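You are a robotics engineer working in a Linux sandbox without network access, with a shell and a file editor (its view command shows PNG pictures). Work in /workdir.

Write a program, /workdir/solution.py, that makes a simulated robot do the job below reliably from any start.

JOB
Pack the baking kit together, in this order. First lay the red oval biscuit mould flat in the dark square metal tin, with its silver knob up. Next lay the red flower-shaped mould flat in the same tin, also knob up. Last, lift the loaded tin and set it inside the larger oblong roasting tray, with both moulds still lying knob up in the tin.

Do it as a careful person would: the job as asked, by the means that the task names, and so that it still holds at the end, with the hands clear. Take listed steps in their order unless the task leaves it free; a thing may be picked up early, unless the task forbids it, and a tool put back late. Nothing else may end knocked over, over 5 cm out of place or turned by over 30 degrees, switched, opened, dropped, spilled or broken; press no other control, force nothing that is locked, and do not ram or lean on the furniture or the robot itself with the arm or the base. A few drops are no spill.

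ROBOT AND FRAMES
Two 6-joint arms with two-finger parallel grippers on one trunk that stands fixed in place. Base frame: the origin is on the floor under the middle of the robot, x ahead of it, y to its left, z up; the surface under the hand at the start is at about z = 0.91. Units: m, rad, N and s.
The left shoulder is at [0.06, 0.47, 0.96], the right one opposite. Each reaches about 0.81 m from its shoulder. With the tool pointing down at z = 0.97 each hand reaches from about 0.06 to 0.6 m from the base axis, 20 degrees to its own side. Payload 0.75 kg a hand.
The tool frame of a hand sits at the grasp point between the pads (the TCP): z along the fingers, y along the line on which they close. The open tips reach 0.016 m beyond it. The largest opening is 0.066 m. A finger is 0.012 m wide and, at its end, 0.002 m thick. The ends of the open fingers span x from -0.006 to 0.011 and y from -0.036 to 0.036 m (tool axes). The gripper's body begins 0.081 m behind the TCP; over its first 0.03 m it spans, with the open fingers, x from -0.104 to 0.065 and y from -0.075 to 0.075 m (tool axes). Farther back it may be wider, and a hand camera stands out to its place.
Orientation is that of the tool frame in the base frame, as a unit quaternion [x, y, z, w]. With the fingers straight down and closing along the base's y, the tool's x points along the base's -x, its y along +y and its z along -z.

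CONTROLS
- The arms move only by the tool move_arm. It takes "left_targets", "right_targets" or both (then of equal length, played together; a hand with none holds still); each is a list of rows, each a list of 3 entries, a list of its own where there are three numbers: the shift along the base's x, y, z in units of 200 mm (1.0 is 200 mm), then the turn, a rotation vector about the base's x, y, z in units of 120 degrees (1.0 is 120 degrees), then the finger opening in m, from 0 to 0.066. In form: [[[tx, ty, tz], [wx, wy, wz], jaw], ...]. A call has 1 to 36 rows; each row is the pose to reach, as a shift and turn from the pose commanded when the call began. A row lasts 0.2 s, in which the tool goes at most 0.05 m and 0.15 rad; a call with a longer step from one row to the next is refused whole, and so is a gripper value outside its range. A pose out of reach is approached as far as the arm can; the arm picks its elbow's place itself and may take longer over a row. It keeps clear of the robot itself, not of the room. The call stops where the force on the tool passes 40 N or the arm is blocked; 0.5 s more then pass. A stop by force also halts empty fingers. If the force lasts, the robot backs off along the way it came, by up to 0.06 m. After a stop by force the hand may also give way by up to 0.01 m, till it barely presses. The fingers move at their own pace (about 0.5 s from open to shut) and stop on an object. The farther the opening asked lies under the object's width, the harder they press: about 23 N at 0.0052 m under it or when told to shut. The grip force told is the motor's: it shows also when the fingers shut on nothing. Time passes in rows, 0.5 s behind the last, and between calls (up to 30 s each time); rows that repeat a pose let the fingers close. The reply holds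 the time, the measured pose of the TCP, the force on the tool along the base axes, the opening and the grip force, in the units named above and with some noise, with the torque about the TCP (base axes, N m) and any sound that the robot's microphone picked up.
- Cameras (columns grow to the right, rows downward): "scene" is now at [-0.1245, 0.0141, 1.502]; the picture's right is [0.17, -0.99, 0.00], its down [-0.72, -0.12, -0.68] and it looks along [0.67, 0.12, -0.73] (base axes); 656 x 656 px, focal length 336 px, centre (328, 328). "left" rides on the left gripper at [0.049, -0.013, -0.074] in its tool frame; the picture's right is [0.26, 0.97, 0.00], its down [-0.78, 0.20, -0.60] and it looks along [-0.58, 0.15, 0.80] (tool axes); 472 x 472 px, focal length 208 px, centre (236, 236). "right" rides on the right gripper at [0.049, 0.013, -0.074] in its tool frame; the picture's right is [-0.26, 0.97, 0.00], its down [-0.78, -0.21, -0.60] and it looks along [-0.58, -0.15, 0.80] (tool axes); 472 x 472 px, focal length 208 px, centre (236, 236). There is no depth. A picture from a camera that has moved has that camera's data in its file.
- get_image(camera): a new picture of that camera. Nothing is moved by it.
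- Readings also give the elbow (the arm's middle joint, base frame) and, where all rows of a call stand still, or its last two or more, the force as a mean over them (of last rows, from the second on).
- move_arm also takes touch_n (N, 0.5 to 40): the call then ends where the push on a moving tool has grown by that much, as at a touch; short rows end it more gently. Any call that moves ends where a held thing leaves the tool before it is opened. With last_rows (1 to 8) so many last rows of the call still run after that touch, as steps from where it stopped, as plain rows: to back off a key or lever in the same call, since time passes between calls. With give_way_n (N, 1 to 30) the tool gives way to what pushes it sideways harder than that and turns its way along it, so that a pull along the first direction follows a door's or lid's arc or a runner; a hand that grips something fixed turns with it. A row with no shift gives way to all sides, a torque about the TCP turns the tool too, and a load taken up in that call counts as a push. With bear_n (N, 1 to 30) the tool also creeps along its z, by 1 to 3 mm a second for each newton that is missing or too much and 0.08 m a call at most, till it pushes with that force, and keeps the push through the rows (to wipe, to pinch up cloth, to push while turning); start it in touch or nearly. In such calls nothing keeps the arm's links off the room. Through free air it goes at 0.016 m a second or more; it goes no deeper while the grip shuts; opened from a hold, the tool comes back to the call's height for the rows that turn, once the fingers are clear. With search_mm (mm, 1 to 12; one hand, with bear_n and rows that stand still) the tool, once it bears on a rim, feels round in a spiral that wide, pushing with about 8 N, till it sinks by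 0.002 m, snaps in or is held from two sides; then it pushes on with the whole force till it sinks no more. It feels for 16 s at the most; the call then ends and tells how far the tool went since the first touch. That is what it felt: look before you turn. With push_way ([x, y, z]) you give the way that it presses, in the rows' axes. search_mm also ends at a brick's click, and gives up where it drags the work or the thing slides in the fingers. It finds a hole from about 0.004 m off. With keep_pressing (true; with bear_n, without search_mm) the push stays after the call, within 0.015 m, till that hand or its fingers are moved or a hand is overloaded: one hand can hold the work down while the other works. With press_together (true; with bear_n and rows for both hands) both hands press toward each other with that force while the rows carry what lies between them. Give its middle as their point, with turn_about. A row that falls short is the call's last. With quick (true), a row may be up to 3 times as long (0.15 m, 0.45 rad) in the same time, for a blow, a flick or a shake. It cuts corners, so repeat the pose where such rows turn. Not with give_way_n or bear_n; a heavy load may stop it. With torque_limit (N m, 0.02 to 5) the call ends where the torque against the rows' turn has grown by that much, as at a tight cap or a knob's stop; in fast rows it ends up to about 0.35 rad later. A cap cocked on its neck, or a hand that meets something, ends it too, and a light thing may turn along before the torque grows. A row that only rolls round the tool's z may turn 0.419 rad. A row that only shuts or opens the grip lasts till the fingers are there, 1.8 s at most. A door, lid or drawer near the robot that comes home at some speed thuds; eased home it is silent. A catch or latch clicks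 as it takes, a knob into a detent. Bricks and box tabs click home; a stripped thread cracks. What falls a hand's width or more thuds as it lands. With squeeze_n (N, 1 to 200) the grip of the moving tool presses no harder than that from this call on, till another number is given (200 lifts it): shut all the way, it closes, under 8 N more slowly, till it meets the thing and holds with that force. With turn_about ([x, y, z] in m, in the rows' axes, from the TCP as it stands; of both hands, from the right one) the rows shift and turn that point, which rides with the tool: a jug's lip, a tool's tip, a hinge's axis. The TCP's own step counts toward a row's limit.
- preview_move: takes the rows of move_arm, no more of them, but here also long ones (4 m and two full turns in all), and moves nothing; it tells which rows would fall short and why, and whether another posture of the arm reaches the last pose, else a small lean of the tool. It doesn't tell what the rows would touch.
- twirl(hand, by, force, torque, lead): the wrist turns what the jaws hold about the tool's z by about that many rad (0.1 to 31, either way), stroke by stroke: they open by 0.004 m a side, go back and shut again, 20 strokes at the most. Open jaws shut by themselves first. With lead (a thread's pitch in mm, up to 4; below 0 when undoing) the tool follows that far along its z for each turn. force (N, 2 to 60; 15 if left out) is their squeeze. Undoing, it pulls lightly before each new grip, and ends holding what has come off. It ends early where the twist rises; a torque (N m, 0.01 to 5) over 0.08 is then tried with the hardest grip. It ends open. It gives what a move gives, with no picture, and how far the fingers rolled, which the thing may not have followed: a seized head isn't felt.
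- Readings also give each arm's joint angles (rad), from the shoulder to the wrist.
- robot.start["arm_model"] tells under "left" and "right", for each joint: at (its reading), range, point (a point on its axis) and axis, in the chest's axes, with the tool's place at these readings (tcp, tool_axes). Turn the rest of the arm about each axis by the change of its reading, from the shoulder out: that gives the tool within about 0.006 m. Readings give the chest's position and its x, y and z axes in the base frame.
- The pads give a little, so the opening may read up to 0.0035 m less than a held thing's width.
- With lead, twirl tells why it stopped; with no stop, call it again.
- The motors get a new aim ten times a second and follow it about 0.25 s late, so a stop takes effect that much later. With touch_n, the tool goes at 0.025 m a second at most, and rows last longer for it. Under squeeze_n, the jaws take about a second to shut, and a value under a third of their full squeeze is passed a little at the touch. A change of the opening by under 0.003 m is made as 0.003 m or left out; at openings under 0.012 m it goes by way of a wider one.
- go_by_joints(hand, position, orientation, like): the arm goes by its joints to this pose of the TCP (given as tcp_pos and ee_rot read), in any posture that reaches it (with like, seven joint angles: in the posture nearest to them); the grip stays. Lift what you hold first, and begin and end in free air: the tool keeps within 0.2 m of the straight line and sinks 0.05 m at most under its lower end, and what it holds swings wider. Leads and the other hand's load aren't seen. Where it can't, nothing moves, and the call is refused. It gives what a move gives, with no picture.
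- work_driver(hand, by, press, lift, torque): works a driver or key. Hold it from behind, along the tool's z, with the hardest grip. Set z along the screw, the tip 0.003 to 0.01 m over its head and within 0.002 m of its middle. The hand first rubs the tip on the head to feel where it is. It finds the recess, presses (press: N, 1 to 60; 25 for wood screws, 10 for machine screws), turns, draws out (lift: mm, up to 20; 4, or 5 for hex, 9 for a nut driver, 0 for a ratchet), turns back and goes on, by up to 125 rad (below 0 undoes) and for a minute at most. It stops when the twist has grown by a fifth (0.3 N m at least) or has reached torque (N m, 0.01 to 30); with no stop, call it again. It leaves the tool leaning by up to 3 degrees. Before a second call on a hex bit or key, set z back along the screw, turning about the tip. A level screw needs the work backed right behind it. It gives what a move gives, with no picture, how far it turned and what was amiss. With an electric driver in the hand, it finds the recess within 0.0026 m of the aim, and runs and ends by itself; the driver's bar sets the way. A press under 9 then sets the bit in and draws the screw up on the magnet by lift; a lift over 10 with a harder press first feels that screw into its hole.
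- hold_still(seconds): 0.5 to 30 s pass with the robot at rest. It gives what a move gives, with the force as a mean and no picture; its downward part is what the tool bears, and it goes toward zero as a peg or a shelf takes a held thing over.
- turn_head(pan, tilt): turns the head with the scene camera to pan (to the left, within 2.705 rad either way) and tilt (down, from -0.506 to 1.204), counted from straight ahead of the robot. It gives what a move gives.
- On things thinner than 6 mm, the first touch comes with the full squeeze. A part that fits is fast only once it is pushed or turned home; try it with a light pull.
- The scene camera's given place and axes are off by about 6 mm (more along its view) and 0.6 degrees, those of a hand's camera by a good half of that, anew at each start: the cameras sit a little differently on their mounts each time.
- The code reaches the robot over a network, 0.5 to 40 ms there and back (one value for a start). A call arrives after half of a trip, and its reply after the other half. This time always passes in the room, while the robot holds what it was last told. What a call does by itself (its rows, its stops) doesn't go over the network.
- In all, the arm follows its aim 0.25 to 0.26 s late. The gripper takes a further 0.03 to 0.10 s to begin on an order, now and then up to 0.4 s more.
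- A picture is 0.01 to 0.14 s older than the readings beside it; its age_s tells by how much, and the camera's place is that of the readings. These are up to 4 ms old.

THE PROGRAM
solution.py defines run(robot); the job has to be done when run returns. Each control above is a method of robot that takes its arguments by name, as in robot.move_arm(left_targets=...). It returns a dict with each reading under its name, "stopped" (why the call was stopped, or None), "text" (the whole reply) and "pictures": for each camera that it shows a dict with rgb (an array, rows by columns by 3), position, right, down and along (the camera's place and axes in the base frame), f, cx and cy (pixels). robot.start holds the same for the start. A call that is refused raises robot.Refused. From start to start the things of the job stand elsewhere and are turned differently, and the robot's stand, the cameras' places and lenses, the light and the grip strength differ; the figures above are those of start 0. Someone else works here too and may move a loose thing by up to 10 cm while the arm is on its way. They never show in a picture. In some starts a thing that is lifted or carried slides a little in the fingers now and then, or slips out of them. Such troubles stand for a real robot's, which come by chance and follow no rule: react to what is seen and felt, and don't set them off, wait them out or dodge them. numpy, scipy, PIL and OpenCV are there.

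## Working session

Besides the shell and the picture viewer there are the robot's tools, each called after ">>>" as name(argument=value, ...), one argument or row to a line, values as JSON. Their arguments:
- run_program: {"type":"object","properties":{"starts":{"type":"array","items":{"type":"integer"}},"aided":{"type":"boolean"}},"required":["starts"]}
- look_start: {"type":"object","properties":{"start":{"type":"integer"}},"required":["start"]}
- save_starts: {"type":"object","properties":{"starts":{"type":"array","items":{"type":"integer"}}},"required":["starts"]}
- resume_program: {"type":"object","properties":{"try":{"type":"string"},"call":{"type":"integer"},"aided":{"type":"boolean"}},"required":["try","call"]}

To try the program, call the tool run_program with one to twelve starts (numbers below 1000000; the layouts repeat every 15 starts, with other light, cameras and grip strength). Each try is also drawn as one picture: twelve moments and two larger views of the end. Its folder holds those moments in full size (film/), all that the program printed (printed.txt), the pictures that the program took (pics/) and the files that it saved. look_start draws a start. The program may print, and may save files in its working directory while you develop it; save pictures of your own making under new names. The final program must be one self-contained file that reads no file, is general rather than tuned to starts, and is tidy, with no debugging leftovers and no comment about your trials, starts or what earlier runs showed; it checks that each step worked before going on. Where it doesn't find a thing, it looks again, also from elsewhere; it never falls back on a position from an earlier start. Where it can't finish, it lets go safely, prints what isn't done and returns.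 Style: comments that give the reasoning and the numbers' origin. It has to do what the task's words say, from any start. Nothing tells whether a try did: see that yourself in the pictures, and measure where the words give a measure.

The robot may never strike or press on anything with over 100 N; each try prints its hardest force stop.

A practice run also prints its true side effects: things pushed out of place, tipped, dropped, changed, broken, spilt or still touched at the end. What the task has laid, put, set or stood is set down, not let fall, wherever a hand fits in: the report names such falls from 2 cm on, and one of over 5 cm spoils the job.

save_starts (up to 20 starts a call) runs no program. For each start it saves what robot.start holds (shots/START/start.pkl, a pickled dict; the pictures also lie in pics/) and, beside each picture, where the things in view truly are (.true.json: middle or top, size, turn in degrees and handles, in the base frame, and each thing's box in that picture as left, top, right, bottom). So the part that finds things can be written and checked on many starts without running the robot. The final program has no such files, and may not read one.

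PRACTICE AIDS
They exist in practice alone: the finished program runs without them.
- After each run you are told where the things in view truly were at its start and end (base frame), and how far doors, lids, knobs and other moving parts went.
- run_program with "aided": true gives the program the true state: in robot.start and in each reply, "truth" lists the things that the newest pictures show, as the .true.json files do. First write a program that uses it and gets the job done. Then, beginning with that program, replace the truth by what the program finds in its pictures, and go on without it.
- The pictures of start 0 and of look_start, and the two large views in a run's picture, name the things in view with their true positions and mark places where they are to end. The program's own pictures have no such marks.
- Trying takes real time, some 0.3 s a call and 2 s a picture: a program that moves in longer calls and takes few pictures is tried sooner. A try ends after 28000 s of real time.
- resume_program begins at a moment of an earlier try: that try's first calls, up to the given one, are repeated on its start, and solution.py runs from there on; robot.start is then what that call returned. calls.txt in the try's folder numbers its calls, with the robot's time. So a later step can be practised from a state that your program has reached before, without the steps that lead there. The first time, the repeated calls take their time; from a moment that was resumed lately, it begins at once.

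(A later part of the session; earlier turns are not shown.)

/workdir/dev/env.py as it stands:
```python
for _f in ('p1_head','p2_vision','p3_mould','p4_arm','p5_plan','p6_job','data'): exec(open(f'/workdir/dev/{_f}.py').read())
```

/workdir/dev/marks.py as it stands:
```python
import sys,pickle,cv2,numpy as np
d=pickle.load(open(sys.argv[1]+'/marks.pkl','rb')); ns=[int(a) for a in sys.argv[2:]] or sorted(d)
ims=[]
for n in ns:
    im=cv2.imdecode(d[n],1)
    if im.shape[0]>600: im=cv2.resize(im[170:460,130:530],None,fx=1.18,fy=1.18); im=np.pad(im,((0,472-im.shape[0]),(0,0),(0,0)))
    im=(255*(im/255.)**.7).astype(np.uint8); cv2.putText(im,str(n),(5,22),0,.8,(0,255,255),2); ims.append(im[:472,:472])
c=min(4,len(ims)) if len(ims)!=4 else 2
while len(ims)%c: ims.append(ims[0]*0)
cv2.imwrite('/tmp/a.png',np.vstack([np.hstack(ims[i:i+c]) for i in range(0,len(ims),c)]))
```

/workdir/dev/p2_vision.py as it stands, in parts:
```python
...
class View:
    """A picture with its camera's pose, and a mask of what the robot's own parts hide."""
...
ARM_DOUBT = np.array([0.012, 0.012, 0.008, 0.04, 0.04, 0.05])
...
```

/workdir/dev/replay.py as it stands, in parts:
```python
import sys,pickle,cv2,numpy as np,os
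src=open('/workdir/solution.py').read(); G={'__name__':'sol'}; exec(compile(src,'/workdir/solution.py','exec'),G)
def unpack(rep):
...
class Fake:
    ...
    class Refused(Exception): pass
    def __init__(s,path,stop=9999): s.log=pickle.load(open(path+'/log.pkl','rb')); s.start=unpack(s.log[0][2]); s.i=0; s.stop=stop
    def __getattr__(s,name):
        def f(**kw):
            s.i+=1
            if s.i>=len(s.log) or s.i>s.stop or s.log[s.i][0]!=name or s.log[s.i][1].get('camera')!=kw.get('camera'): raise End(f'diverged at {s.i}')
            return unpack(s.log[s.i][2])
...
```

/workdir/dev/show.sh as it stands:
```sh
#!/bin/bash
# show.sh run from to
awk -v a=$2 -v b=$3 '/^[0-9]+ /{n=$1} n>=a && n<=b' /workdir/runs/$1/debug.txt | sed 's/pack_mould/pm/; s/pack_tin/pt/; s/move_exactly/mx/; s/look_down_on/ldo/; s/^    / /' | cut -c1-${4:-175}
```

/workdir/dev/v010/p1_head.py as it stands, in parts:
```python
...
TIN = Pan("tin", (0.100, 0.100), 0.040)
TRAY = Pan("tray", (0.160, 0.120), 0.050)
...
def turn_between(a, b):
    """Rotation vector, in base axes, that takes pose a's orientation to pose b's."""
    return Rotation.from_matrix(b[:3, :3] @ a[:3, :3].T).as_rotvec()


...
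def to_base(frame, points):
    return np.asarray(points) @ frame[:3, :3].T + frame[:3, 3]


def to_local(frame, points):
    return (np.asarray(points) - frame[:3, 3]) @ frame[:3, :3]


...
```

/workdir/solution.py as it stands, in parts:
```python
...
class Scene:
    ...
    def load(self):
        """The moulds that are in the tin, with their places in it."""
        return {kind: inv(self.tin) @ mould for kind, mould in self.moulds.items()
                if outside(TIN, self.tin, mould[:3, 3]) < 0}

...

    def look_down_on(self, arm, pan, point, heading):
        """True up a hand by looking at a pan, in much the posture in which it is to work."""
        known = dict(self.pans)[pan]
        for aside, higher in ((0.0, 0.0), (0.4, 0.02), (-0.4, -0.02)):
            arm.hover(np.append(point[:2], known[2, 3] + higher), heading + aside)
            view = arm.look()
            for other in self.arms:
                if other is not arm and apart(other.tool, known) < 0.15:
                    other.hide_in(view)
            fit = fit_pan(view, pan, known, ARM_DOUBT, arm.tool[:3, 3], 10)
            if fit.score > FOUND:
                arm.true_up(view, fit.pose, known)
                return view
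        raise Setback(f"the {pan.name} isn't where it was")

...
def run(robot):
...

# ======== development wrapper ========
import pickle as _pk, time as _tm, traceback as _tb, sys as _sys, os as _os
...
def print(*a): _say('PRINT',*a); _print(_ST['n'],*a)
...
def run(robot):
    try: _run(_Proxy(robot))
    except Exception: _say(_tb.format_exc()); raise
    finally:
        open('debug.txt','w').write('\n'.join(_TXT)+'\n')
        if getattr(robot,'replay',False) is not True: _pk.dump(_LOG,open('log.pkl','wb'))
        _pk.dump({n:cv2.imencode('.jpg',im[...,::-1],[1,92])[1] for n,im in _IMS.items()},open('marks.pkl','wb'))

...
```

```bash
cd /workdir; dev/show.sh 014_start22 97 103 130 | grep -E 'PIC|mould|fit'; echo; dev/show.sh 014_start25 82 115 140 | grep -vE 'fit tin 0.[0-4]|park|let_go' | sed 's/set_tin.//'; python dev/marks.py runs/014_start22 91 99 101 103
```

```text
97 PIC left survey/inspect_load/ldo/look
 fit tray 0.73 [ 0.9   0.99  0.96 -0.  ] at [436 69 904] yaw 18 tilt 1.6 moved [5 12 -6] [1.5 0.7 -0.5] err [-5 6 -6] yaw -1.4
99 PIC left survey/inspect_load/look
 mould o0.32 f2.04 up 0 at [404 84 950] tilt 12.1 oval err [-9 -3 22]
 mould o1.87 f0.34 up 1 at [389 -18 953] tilt 13.2 flow err [-7 -9 4]
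101 PIC left survey/inspect_load/look
 mould o1.90 f0.28 up 1 at [391 -17 948] tilt 12.5 flow err [-5 -8 -1]
 mould o0.30 f2.04 up 0 at [406 85 946] tilt 14.0 oval err [-7 -2 18]
103 PIC left survey/inspect_load/look
 mould o0.27 f2.27 up 0 at [401 85 950] tilt 2.2 oval err [-12 -2 22]
 mould o1.55 f0.26 up 1 at [386 -17 954] tilt 13.3 flow err [-10 -8 5]
PRINT Setback: the moulds aren't both seen knob up.

82 t127 l survey/inspect_load/hover 2 by [27 -36 -5] [-6.2 -4.9 2.8] at [369 88 1082] gap 66.0 F [-12  17 -11] 
83 PIC left survey/inspect_load/look
 mould o1.97 f0.24 up 1 at [338 36 937] tilt 13.3 flow err [3 -3 0]
 mould o0.39 f1.87 up 1 at [404 82 929] tilt 19.0 oval err [3 -5 2]
 fit tin 0.61 [-0.02  0.98  0.75  0.84] at [368 37 931] yaw 90 tilt 14.9 moved [-3 -21 2] [0.9 0.5 10.9] err [3 20 -8] yaw -0.6
 fit tin 0.93 [0.89 0.91 0.99 1.  ] at [368 11 940] yaw 0 tilt 14.8 moved [6 -20 3] [1.0 0.0 0.7] err [3 -6 1] yaw -0.8
 fit tin 0.93 [0.89 0.91 0.99 1.  ] at [368 11 940] yaw 0 tilt 14.8 moved [6 -20 3] [1.0 0.0 0.7] err [3 -6 1] yaw -0.8
85 t136 l grip_tin/ldo/hover 16 by [67 -468 -4] [0.3 1.5 0.0] at [329 120 1117] gap 66.0 F [-12  18 -14] 
86 PIC left grip_tin/ldo/look
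 fit tin 0.77 [0.81 0.96 0.5  1.  ] at [382 16 935] yaw 3 tilt 12.8 moved [14 5 -5] [2.4 -2.1 3.1] err [17 -1 -4] yaw 1.9
87 t138 l grip_tin 6 by [38 5 -119] [-19.2 -16.4 6.2] at [365 123 989] gap 29.9 F [ 11 -13   1] 
88 t139 l grip_tin/mx 2 by [3 -2 -8] [-1.3 -1.3 0.3] at [369 122 983] gap 29.9 F [ 11 -12   2] 
89 PIC scene grip_tin/follow_pans/overview
 fit tin 0.59 [ 0.18  0.62 -0.51  0.64  0.86] at [368 13 940] yaw 0 tilt 14.8 moved [0 1 0] [-0.0 -0.0 0.1] err [3 -4 1] yaw -0.7
90 t142 l grip_tin/grip 4 by [-1 -12 -33] [-0.1 0.2 -0.3] at [368 111 963] gap 29.9 F [ 3 -2  7] 
91 t143 l grip_tin/grip/mx 3 by [0 -1 -23] [1.5 1.1 -0.1] at [370 109 945] gap 29.9 F [ 0  0 12] 
92 t144 l grip_tin/grip/mx 2 by [-2 1 -5] [0.7 0.4 0.1] at [370 109 945] gap 30.4 F [ 2  0 14] 
93 t145 l grip_tin/grip/mx 2 by [-2 1 -5] [0.7 0.6 -0.3] at [370 109 945] gap 30.4 F [ 3 -1 18] 
94 t146 l grip_tin/grip/mx 2 by [-2 1 -4] [0.6 0.6 -0.2] at [369 109 945] gap 30.4 F [-2  5 17] 
95 t146 l grip_tin/grip/mx 2 by [-1 1 -4] [0.7 0.4 0.1] at [368 110 944] gap 30.7 F [-5  7 26] 
96 t148 l grip_tin/grip/set_jaw 4 by [0 0 0] [0.0 0.0 0.0] at [367 109 938] gap 3.1 F [-3  4 14] 
97 t149 l lift_tin/carry_tin/steer_tin/mx 3 by [0 0 47] [0.0 -0.0 0.0] at [361 117 948] gap 2.9 F [ -2   4 -11] 
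98 t150 l lift_tin/carry_tin/steer_tin/mx 3 by [6 -8 37] [-4.3 -3.1 0.1] at [367 108 977] gap 3.9 F [  1  -1 -10] 
99 t151 l lift_tin/carry_tin/steer_tin/mx 2 by [0 1 8] [-1.2 -0.6 0.3] at [368 107 988] gap 3.9 F [ 3 -6 -8] 
100 PIC scene lift_tin/carry_tin/fit_held_tin/overview
101 t154 l lift_tin/carry_tin/steer_tin/mx 4 by [1 -3 25] [13.3 3.6 0.0] at [370 104 1030] gap 4.2 F [-10  16 -11] 
102 t155 l lift_tin/carry_tin/steer_tin/mx 2 by [-1 -1 -18] [2.5 1.4 -0.1] at [369 104 1015] gap 3.9 F [-4  6 -2] 
103 PIC scene lift_tin/carry_tin/fit_held_tin/overview
104 t158 l carry_tin/steer_tin/mx 5 by [-4 70 -2] [0.1 0.2 4.0] at [365 170 1002] gap 9.1 F [ 10 -12   1] 
105 t159 l carry_tin/steer_tin/mx 2 by [0 5 10] [-1.5 -1.1 0.4] at [365 171 1009] gap 0.0 F [ 3 -4  3] stopped in row 1 (left hand):
PRINT Setback: the left arm stopped: stopped in row 1 (left hand): the held thing left the tool; the commanded pose is now the measured one.
110 PIC scene survey/overview
 fit tray 0.79 [0.99 0.4  0.99 0.89] at [369 92 909] yaw 95 tilt 0.4 moved [1 0 -1] [-0.0 -0.4 0.9] err [2 3 -1] yaw -1.1
 fit tin 0.51 [0.88 0.08 0.72 0.29] at [579 125 910] yaw 6 tilt 0.2 moved [-2 -2 0] [0.1 0.1 -0.3] err [206 47 -4] yaw -0.3
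 fit tin 0.51 [0.75 0.17 0.68 0.35] at [583 100 909] yaw 6 tilt 0.2 moved [-1 0 -1] [0.1 0.1 -0.3] err [210 22 -5] yaw -0.3
 mould o4.12 f4.22 up 0 at [392 153 912] tilt 0.6 oval err [-9 5 -6]
 mould o2.23 f1.19 up 1 at [342 142 912] tilt 0.1 flow err [10 5 -6]
 mould o1.16 f2.17 up 1 at [410 153 914] tilt 0.9 oval err [9 5 -4]
111 t174 l survey/inspect_load/ldo/hover 16 by [79 -467 -40] [1.9 -0.4 -45.4] at [342 123 1087] gap 65.8 F [-13  17 -12] 
112 PIC left survey/inspect_load/ldo/look
 fit tray 0.93 [1.   0.99 0.87 0.86] at [371 91 907] yaw 98 tilt 0.7 moved [3 -1 -3] [0.7 0.1 3.4] err [4 2 -3] yaw 2.3
113 t175 l survey/inspect_load/hover 2 by [38 21 0] [0.1 0.1 2.8] at [377 142 1089] gap 65.8 F [-16  15 -13] 
114 PIC left survey/inspect_load/look
 mould o4.05 f3.84 up 0 at [364 153 972] tilt 3.7 flow err [32 16 54]
 mould o1.91 f0.25 up 1 at [334 143 919] tilt 1.9 flow err [2 6 1]
 mould o0.41 f1.80 up 1 at [402 152 919] tilt 4.4 oval err [1 4 1]
 fit tin 0.83 [0.82 0.94 0.7  0.96] at [387 81 910] yaw 5 tilt 2.1 moved [16 11 -9] [1.1 1.6 -0.1] err [14 3 -4] yaw -0.9
PRINT Setback: no hand can bring the tin into the tray from where it is.
```

View /tmp/a.png

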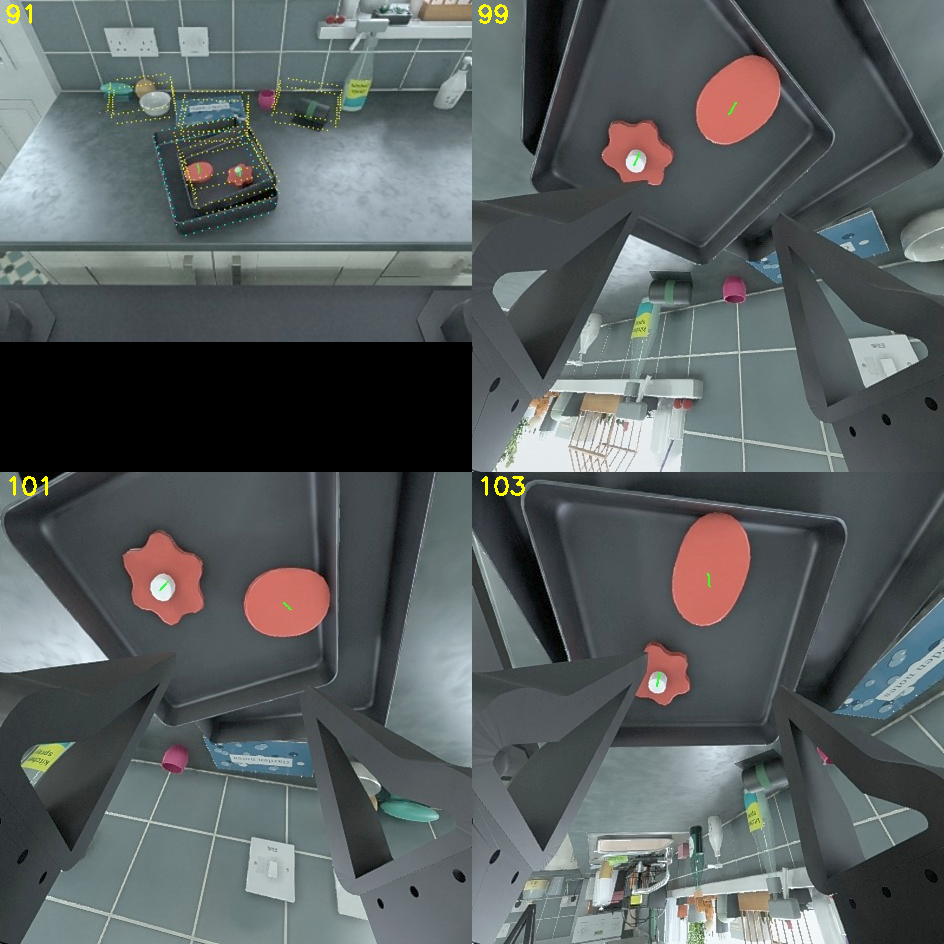

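```bash
cd /workdir; dev/show.sh 014_start23 78 92 140 | grep -vE 'fit tin 0.[0-4]|park|let_go|mount|hover' | sed 's/set_tin.//'; echo; dev/show.sh 014_start18 92 153 130 | grep -vE 'fit tin 0.[0-4]|park|let_go|mount|hover|up 0|grip/mx|PRINT' | sed 's/set_tin.//'
```

```text
79 PIC right survey/inspect_load/ldo/look
 fit tray 0.58 [0.33 0.99 0.99 0.09] at [340 55 915] yaw 1 tilt 2.3 moved [-13 3 5] [0.7 2.2 -1.2] err [-10 8 5] yaw -1.0
81 PIC right survey/inspect_load/look
 mould o1.95 f0.27 up 1 at [331 -147 934] tilt 19.9 flow err [4 10 -5]
 mould o0.67 f2.08 up 1 at [423 -180 924] tilt 18.6 oval err [4 10 -4]
 fit tin 0.96 [1.   1.   0.92 0.97] at [388 -100 947] yaw 67 tilt 19.1 moved [0 -11 -2] [0.3 -0.1 0.9] err [4 11 -2] yaw -1.2
 fit tin 0.96 [0.97 1.   1.   0.92] at [388 -100 947] yaw -23 tilt 19.0 moved [-11 15 6] [0.1 0.2 -1.2] err [4 11 -2] yaw -1.3
84 PIC right grip_tin/ldo/look
 fit tin 0.95 [1.   0.94 0.95 0.92] at [371 -98 946] yaw 65 tilt 19.3 moved [-17 2 -1] [0.1 1.6 -1.4] err [-13 13 -3] yaw -2.9
85 t129 r grip_tin 7 by [3 25 -79] [30.3 -8.3 -1.3] at [284 -85 1037] gap 30.0 F [ 8 14  3] 
86 t130 r grip_tin/mx 2 by [0 2 -7] [1.6 -0.7 0.0] at [284 -83 1029] gap 30.0 F [ 8 14  3] 
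87 PIC scene grip_tin/follow_pans/overview
 fit tin 0.79 [0.6  0.89  nan  nan  nan] at [387 -100 946] yaw 67 tilt 19.1 moved [-2 0 -1] [-0.0 -0.0 0.1] err [3 11 -3] yaw -1.1
88 t132 r grip_tin/grip 4 by [0 14 -29] [0.1 -0.3 -0.2] at [285 -72 1015] gap 30.0 F [2 0 6] 
89 t133 r grip_tin/grip/mx 3 by [-1 3 -25] [-1.9 1.3 0.0] at [283 -68 991] gap 30.0 F [ 0 -2  4] 
90 t135 r grip_tin/grip/set_jaw 4 by [0 0 0] [0.0 0.0 0.0] at [283 -68 990] gap 3.0 F [-1 -4  4] 
91 t136 r lift_tin/carry_tin/steer_tin/mx 3 by [0 0 40] [0.0 0.0 -0.0] at [281 -69 1010] gap 3.0 F [ -3  -2 -11] 
92 t137 r lift_tin/carry_tin/steer_tin/mx 2 by [1 1 20] [2.1 -1.7 -0.4] at [284 -67 1029] gap 0.0 F [ 1  0 -5] 
PRINT Setback: the right hand is empty.

93 PIC scene survey/overview
 fit tray 0.61 [0.71 0.99 0.63 0.09] at [434 87 914] yaw 8 tilt 0.7 moved [-2 -1 4] [0.2 -0.6 0.3] err [-4 6 4] yaw -0.7
 fit tin 0.59 [ 0.9   0.81 -0.02  0.91] at [452 98 910] yaw 9 tilt 0.2 moved [-2 1 0] [0.1 0.2 -0.4] err [51 199 -32] yaw -0.4
 fit tin 0.55 [0.87 0.35 0.41 0.59] at [674 102 912] yaw 6 tilt 0.5 moved [-2 1 2] [0.2 -0.4 0.1] err [273 203 -30] yaw -2.9
 mould o2.00 f2.74 up 1 at [382 -166 911] tilt 0.3 flow err [11 2 -13]
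 mould o2.20 f2.56 up 1 at [465 -157 912] tilt 0.7 oval err [13 4 -10]
95 PIC right survey/inspect_load/ldo/look
 fit tray 0.34 [0.37 0.7  0.26 0.04] at [439 95 924] yaw 7 tilt 3.1 moved [0 8 14] [3.0 -0.7 -0.9] err [1 14 14] yaw -1.6
97 PIC right survey/inspect_load/ldo/look
 fit tray 0.63 [0.51 0.97 0.97 0.11] at [428 99 922] yaw 10 tilt 3.3 moved [-10 12 12] [3.2 0.9 1.8] err [-10 18 12] yaw 1.1
99 PIC right survey/inspect_load/look
 mould o1.92 f0.31 up 1 at [370 -157 916] tilt 21.5 flow err [-1 11 -8]
 mould o0.49 f1.96 up 1 at [451 -150 915] tilt 20.6 oval err [-1 11 -7]
 fit tin 0.95 [1.    nan  nan 0.93] at [399 -89 939] yaw 9 tilt 20.2 moved [5 -8 0] [-0.2 -0.4 4.9] err [-2 12 -3] yaw -0.0
102 PIC right grip_tin/ldo/look
 fit tin 0.82 [0.87 1.   0.53 0.91] at [382 -73 948] yaw 10 tilt 21.3 moved [-16 15 9] [1.2 -0.5 0.6] err [-19 28 6] yaw 0.7
103 t161 r grip_tin 10 by [-18 32 -89] [51.1 1.9 2.5] at [292 -127 1023] gap 29.8 F [11  9  2] 
104 t162 r grip_tin/mx 2 by [-2 5 -10] [0.7 -0.7 -0.4] at [290 -124 1018] gap 29.8 F [8 3 4] 
105 t163 r grip_tin/mx 2 by [-1 2 -5] [-0.7 0.4 0.3] at [288 -122 1016] gap 29.8 F [ 2 -1  4] 
106 PIC scene grip_tin/follow_pans/overview
107 t166 r grip_tin/grip 4 by [-1 14 -32] [-0.3 0.6 0.1] at [288 -108 995] gap 29.1 F [ 0 -4 14] 
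113 t172 r grip_tin/grip/set_jaw 4 by [0 0 0] [0.0 0.0 0.0] at [287 -109 972] gap 0.0 F [ 4  4 -7] 
118 PIC scene survey/overview
 fit tray 0.61 [ 0.75  0.99  0.65 -0.01] at [441 96 913] yaw 8 tilt 0.3 moved [1 0 3] [0.1 -0.3 0.0] err [-5 6 3] yaw 0.0
 fit tin 0.68 [0.89 0.92 0.19 0.9 ] at [452 102 917] yaw 8 tilt 0.4 moved [-9 0 7] [0.2 0.4 -0.8] err [33 199 -23] yaw 0.2
 fit tin 0.53 [0.89 0.44 0.33 0.49] at [682 158 909] yaw 5 tilt 0.5 moved [-1 0 -1] [0.3 -0.3 -1.1] err [263 255 -31] yaw -3.1
 fit tin 0.51 [0.88 0.23 0.35 0.6 ] at [681 103 911] yaw 2 tilt 0.4 moved [0 -4 1] [0.3 0.2 -0.7] err [262 200 -29] yaw -5.7
 fit tin 0.52 [0.46 0.49 0.23 0.94] at [433 -87 912] yaw 5 tilt 0.4 moved [-1 -1 2] [0.0 0.4 2.4] err [14 10 -28] yaw -2.6
 mould o2.03 f2.51 up 1 at [397 -165 911] tilt 0.2 flow err [11 1 -12]
 mould o1.80 f2.36 up 1 at [480 -156 912] tilt 0.6 oval err [12 3 -10]
120 PIC right survey/inspect_load/ldo/look
 fit tray 0.63 [0.73 0.08  nan 0.73] at [409 128 900] yaw 9 tilt 6.4 moved [-35 31 -10] [3.2 5.5 1.2] err [-37 38 -10] yaw 1.3
122 PIC right survey/inspect_load/look
 mould o1.97 f0.39 up 1 at [413 -175 930] tilt 20.6 flow err [27 -9 7]
 mould o0.51 f1.62 up 1 at [495 -165 939] tilt 20.9 oval err [27 -6 17]
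 fit tin 0.78 [0.72  nan  nan 0.85] at [413 -109 955] yaw 11 tilt 19.5 moved [14 -17 -4] [-0.8 -1.0 1.9] err [-6 -12 15] yaw 3.0
125 PIC right grip_tin/ldo/look
 fit tin 0.82 [0.96 1.   0.45 0.93] at [401 -68 949] yaw 10 tilt 22.1 moved [-11 41 -7] [2.4 3.3 -0.9] err [-18 29 9] yaw 1.5
126 t204 r grip_tin 11 by [-10 55 -112] [51.6 1.6 5.3] at [310 -125 1025] gap 30.1 F [3 2 6] 
127 t205 r grip_tin/mx 2 by [3 5 -18] [0.4 0.5 -0.5] at [314 -122 1010] gap 30.1 F [3 0 7] 
128 PIC scene grip_tin/follow_pans/overview
 fit tin -0.03 [-0.44 -0.08  0.57   nan -0.12] at [410 -107 953] yaw 11 tilt 19.5 moved [-3 2 -3] [-0.0 -0.0 -0.1] err [-9 -10 13]
129 t210 r grip_tin/grip 4 by [-1 16 -33] [-0.4 0.4 0.3] at [317 -106 1005] gap 29.8 F [ -5 -12  26] 
135 PIC scene survey/overview
 fit tray 0.57 [ 0.74  0.98  0.52 -0.01] at [454 112 912] yaw 5 tilt 0.3 moved [2 -4 2] [0.0 -0.3 1.1] err [-3 7 2] yaw -0.9
 fit tin 0.61 [0.92 0.59 0.4  0.55] at [689 159 908] yaw 5 tilt 0.6 moved [3 1 -2] [0.4 0.5 -1.0] err [266 241 -32] yaw -1.0
 fit tin 0.54 [ 0.89  0.81 -0.04  0.72] at [466 116 914] yaw 5 tilt 0.3 moved [-8 0 4] [0.3 0.2 -0.5] err [43 198 -26] yaw -0.5
 mould o2.07 f2.64 up 1 at [399 -148 910] tilt 0.3 flow err [12 1 -13]
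 mould o2.04 f2.45 up 1 at [481 -141 912] tilt 1.0 oval err [12 5 -10]
137 PIC right survey/inspect_load/ldo/look
 fit tray 0.46 [ 0.5   0.77  0.52 -0.  ] at [455 128 918] yaw 6 tilt 3.1 moved [-1 15 8] [3.1 0.6 1.2] err [-2 23 8] yaw 0.2
139 PIC right survey/inspect_load/ldo/look
 fit tray 0.46 [0.13 0.99 0.94 0.05] at [448 122 924] yaw 7 tilt 2.7 moved [-8 9 14] [2.6 0.4 1.9] err [-9 17 14] yaw 1.0
141 PIC right survey/inspect_load/ldo/look
 fit tray 0.60 [0.84 0.35  nan 0.53] at [418 151 899] yaw 8 tilt 5.8 moved [-39 38 -11] [3.4 4.7 2.7] err [-39 46 -11] yaw 1.8
143 PIC right survey/inspect_load/look
 mould o1.96 f0.39 up 1 at [416 -159 933] tilt 22.7 flow err [29 -10 10]
 mould o0.56 f2.00 up 1 at [500 -154 941] tilt 21.1 oval err [31 -8 19]
 fit tin 0.66 [0.8   nan 0.01 0.88] at [428 -96 945] yaw 8 tilt 22.2 moved [16 15 -3] [0.8 0.2 -3.3] err [5 -14 5] yaw 1.7
146 PIC right grip_tin/ldo/look
 fit tin 0.86 [0.98 0.48 0.65 0.98] at [420 -57 943] yaw 6 tilt 25.5 moved [-9 39 -2] [3.4 -0.2 -1.2] err [-3 25 3] yaw 0.4
147 t246 r grip_tin 10 by [17 79 -80] [42.9 17.8 5.6] at [508 -93 1031] gap 30.1 F [4 2 6] 
148 t247 r grip_tin/mx 2 by [3 5 -19] [-0.1 0.7 0.3] at [512 -90 1012] gap 30.1 F [-6 -4  1] 
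149 PIC scene grip_tin/follow_pans/overview
150 t250 r grip_tin/grip 4 by [2 18 -29] [0.1 0.1 0.2] at [517 -77 1008] gap 29.4 F [-15 -14  14] 
```

```bash
cd /workdir; python dev/marks.py runs/014_start18 102 106 125 120 146 149
```

```text
(no output)
```

View /tmp/a.png

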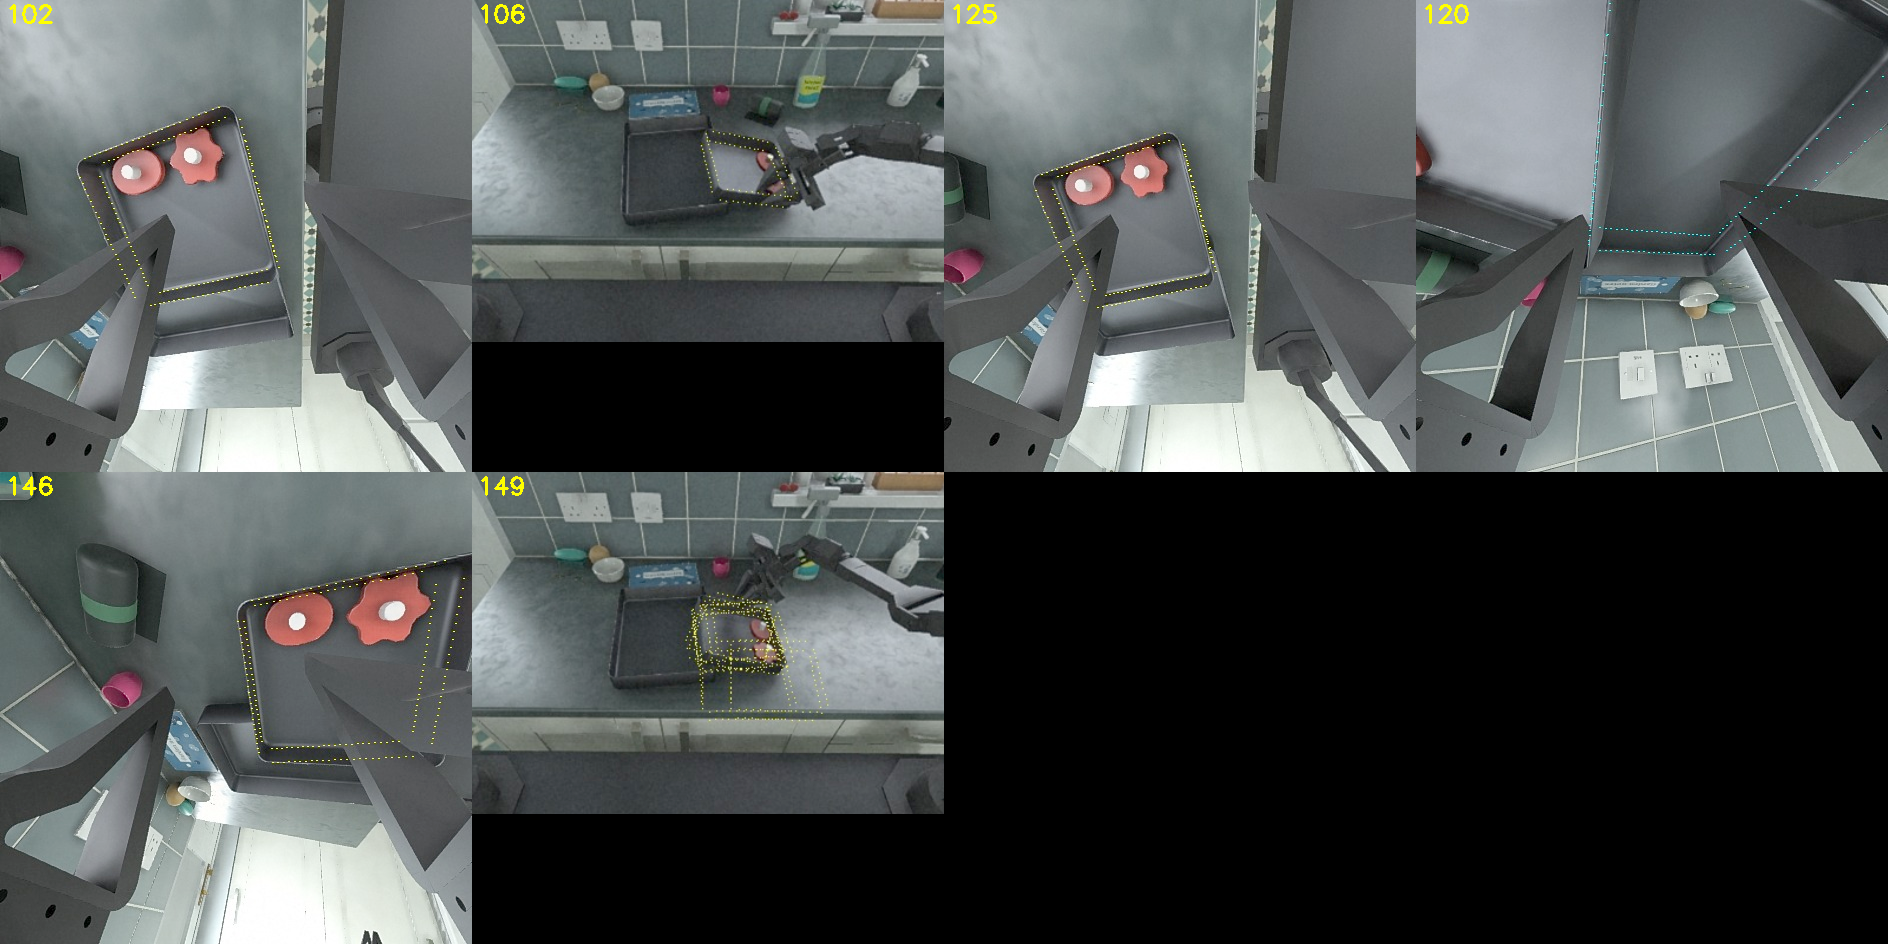

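```bash
cd /workdir; cat dev/replay.py; cat > dev/grab.py <<'E'
# replay runs and store the arguments of hand-camera pan fits
import sys,pickle,glob,os,numpy as np,cv2
cv2.setNumThreads(1)
from multiprocessing import Pool
def one(run):
    src=open(sys.argv[2] if len(sys.argv)>2 else run+'/solution.py').read(); src=src[:src.index('# ======== dev')]
    G={}; exec(src,G); L=pickle.load(open(run+'/log.pkl','rb')); out=[]; st={'n':0}
    def un(rep):
        d=dict(rep); d['pictures']={c:{**p,'rgb':cv2.imdecode(p['rgb'],1)} for c,p in rep['pictures'].items()}; return d
    class End(BaseException): pass
    class R:
        start=un(L[0][2])
        class Refused(Exception): pass
        def __getattr__(s,name):
            def g(**kw):
                st['n']+=1
                if st['n']>=len(L) or L[st['n']][0]!=name: raise End
                return un(L[st['n']][2])
            return g
    fp=G['fit_pan']
    def fit_pan(view,pan,guess,*a,**k):
        f=fp(view,pan,guess,*a,**k)
        if sys._getframe(1).f_code.co_name=='look_down_on':
            out.append(dict(name=f'{run[6:8]}_{run[14:]}:{st["n"]}',pic=list(L[st['n']][2]['pictures'].values())[0],camera=view.camera.copy(),free=view.free>.5,pan=pan.name,guess=guess,pivot=a[1],pose=f.pose,score=f.score))
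        return f
    G['fit_pan']=fit_pan; G['print']=lambda *a:0
    try: G['run'](R())
    except End: print(run,'diverged',st['n'],len(L))
    return out
D=sum(Pool(2).map(one,sorted(glob.glob('runs/'+sys.argv[1])),1),[])
pickle.dump(D,open('/tmp/fits_%s.pkl'%sys.argv[1][:3],'wb')); print(len(D))
E
ls runs/014_start18; export OMP_NUM_THREADS=1; time python dev/grab.py '014*' solution.py
```

```text
import sys,pickle,cv2,numpy as np,os
src=open('/workdir/solution.py').read(); G={'__name__':'sol'}; exec(compile(src,'/workdir/solution.py','exec'),G)
def unpack(rep):
    d=dict(rep); d['pictures']={c:{**p,'rgb':cv2.imdecode(p['rgb'],1)} for c,p in rep['pictures'].items()}; return d
class End(BaseException): pass
class Fake:
    replay=True
    class Refused(Exception): pass
    def __init__(s,path,stop=9999): s.log=pickle.load(open(path+'/log.pkl','rb')); s.start=unpack(s.log[0][2]); s.i=0; s.stop=stop
    def __getattr__(s,name):
        def f(**kw):
            s.i+=1
            if s.i>=len(s.log) or s.i>s.stop or s.log[s.i][0]!=name or s.log[s.i][1].get('camera')!=kw.get('camera'): raise End(f'diverged at {s.i}')
            return unpack(s.log[s.i][2])
        return f
if __name__=='__main__':
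    r=Fake(os.path.abspath(sys.argv[1]),int(sys.argv[2]) if len(sys.argv)>2 else 9999); os.makedirs('/tmp/r',exist_ok=True); os.chdir('/tmp/r')
    try: G['run'](r)
    except End as e: print(e)
calls.txt
debug.txt
film
film.png
log.pkl
marks.pkl
pics
printed.txt
solution.py
81
real	3m26.823s
user	6m28.642s
sys	0m12.387s
```

```bash
cd /workdir; export OMP_NUM_THREADS=1; time python dev/grab.py '01[012]*'; cat > dev/t14.py <<'E'
exec(open('/workdir/dev/env.py').read())
cv2.setNumThreads(1)
from multiprocessing import Pool
D=sum((pickle.load(open(f,'rb')) for f in sorted(glob.glob('/tmp/fits_*.pkl'))),[])
def one(k):
    d=D[k]; v=View({**d['pic'],'rgb':cv2.imdecode(d['pic']['rgb'],1)}); v.camera=d['camera']; v.free=np.float32(d['free']); pan=TIN if d['pan']=='tin' else TRAY
    f=fit_pan(v,pan,d['pose'],ARM_DOUBT,reach=8)
    g=to_local(d['pose'],d['pivot']); g[2]=.02
    return d['name']+pan.name[1],d['score'],f.score,np.round(1e3*(to_base(f.pose,g)-to_base(d['pose'],g))).astype(int),np.degrees(np.linalg.norm(turn_between(f.pose,d['pose'])))
R=Pool(2).map(one,range(len(D)))
print(len(R),np.percentile([np.linalg.norm(r[3]) for r in R],[50,90]))
for r in R:
    if np.linalg.norm(r[3])>4: print('%s %.2f %.2f %s %.1f'%r)
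E
python dev/t14.py
```

```text
111
192 [1.    2.449]
14_15:84i 0.89 0.90 [-3  4  7] 2.4
14_18:120r 0.63 0.66 [16  2 -4] 2.1
14_18:141r 0.60 0.65 [-4  0 -6] 2.1
14_18:157r 0.53 0.59 [-12  -1   1] 1.1
14_23:98r 0.36 0.38 [-4  5 -2] 2.2
14_24:77i 0.87 0.95 [ 0 -4 -4] 0.7
14_25:86i 0.77 0.97 [-9 -1 -1] 1.8
14_27:99r 0.64 0.60 [11 -1 -8] 0.8
14_27:132r 0.92 0.91 [  6  13 -15] 0.5
11_10:59i 0.85 0.92 [ 6 -2 -3] 2.0
11_14:87i 0.64 0.80 [-2 -6  0] 0.4
12_10:64i 0.81 0.92 [ 7 -2 -3] 2.1
12_3:68i 0.86 0.79 [-7  0  3] 1.7
real	5m49.927s
user	10m47.456s
sys	0m19.571s
```

```bash
cd /workdir; ls; ls dev; cat dev/build.sh; wc -l dev/p*.py; ls runs | tail -20
```

```text
__pycache__
dev
pics
runs
shots
solution.py
start0
summ.py
X.npy
build.sh
data.py
ed.py
env.py
fit_finger.py
fit_finger2.py
fit_finger3.py
fit_finger4.py
fit_mould_geom.py
grab.py
held.py
inject.py
load.py
marks.py
mount.pkl
old
p1_head.py
p2_vision.py
p3_mould.py
p4_arm.py
p5_plan.py
p6_job.py
probe_lib.py
replay.py
show.sh
slide.py
t1.py
t10.py
t11.py
t12.py
t13.py
t14.py
t2.py
t3.py
t4.py
t5.py
t6.py
t7.py
t8.py
t9.py
v010
viz.py
wrap.py
zoom.py
zt.py
#!/bin/bash
cd /workdir
cat dev/p[1-9]_*.py > solution.py
[ "$1" = final ] || cat dev/wrap.py >> solution.py
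[ "$1" = inject ] && cat dev/inject.py >> solution.py
python -m py_compile solution.py && wc -l solution.py
  138 dev/p1_head.py
  353 dev/p2_vision.py
  111 dev/p3_mould.py
  252 dev/p4_arm.py
  205 dev/p5_plan.py
  378 dev/p6_job.py
   33 dev/probe_lib.py
 1470 total
011_start9
012_start10
012_start11
012_start14
012_start3
012_start4
012_start7
012_start8
013_start13
013_start19
013_start22
013_start25
014_start15
014_start18
014_start19
014_start22
014_start23
014_start24
014_start25
014_start27
```

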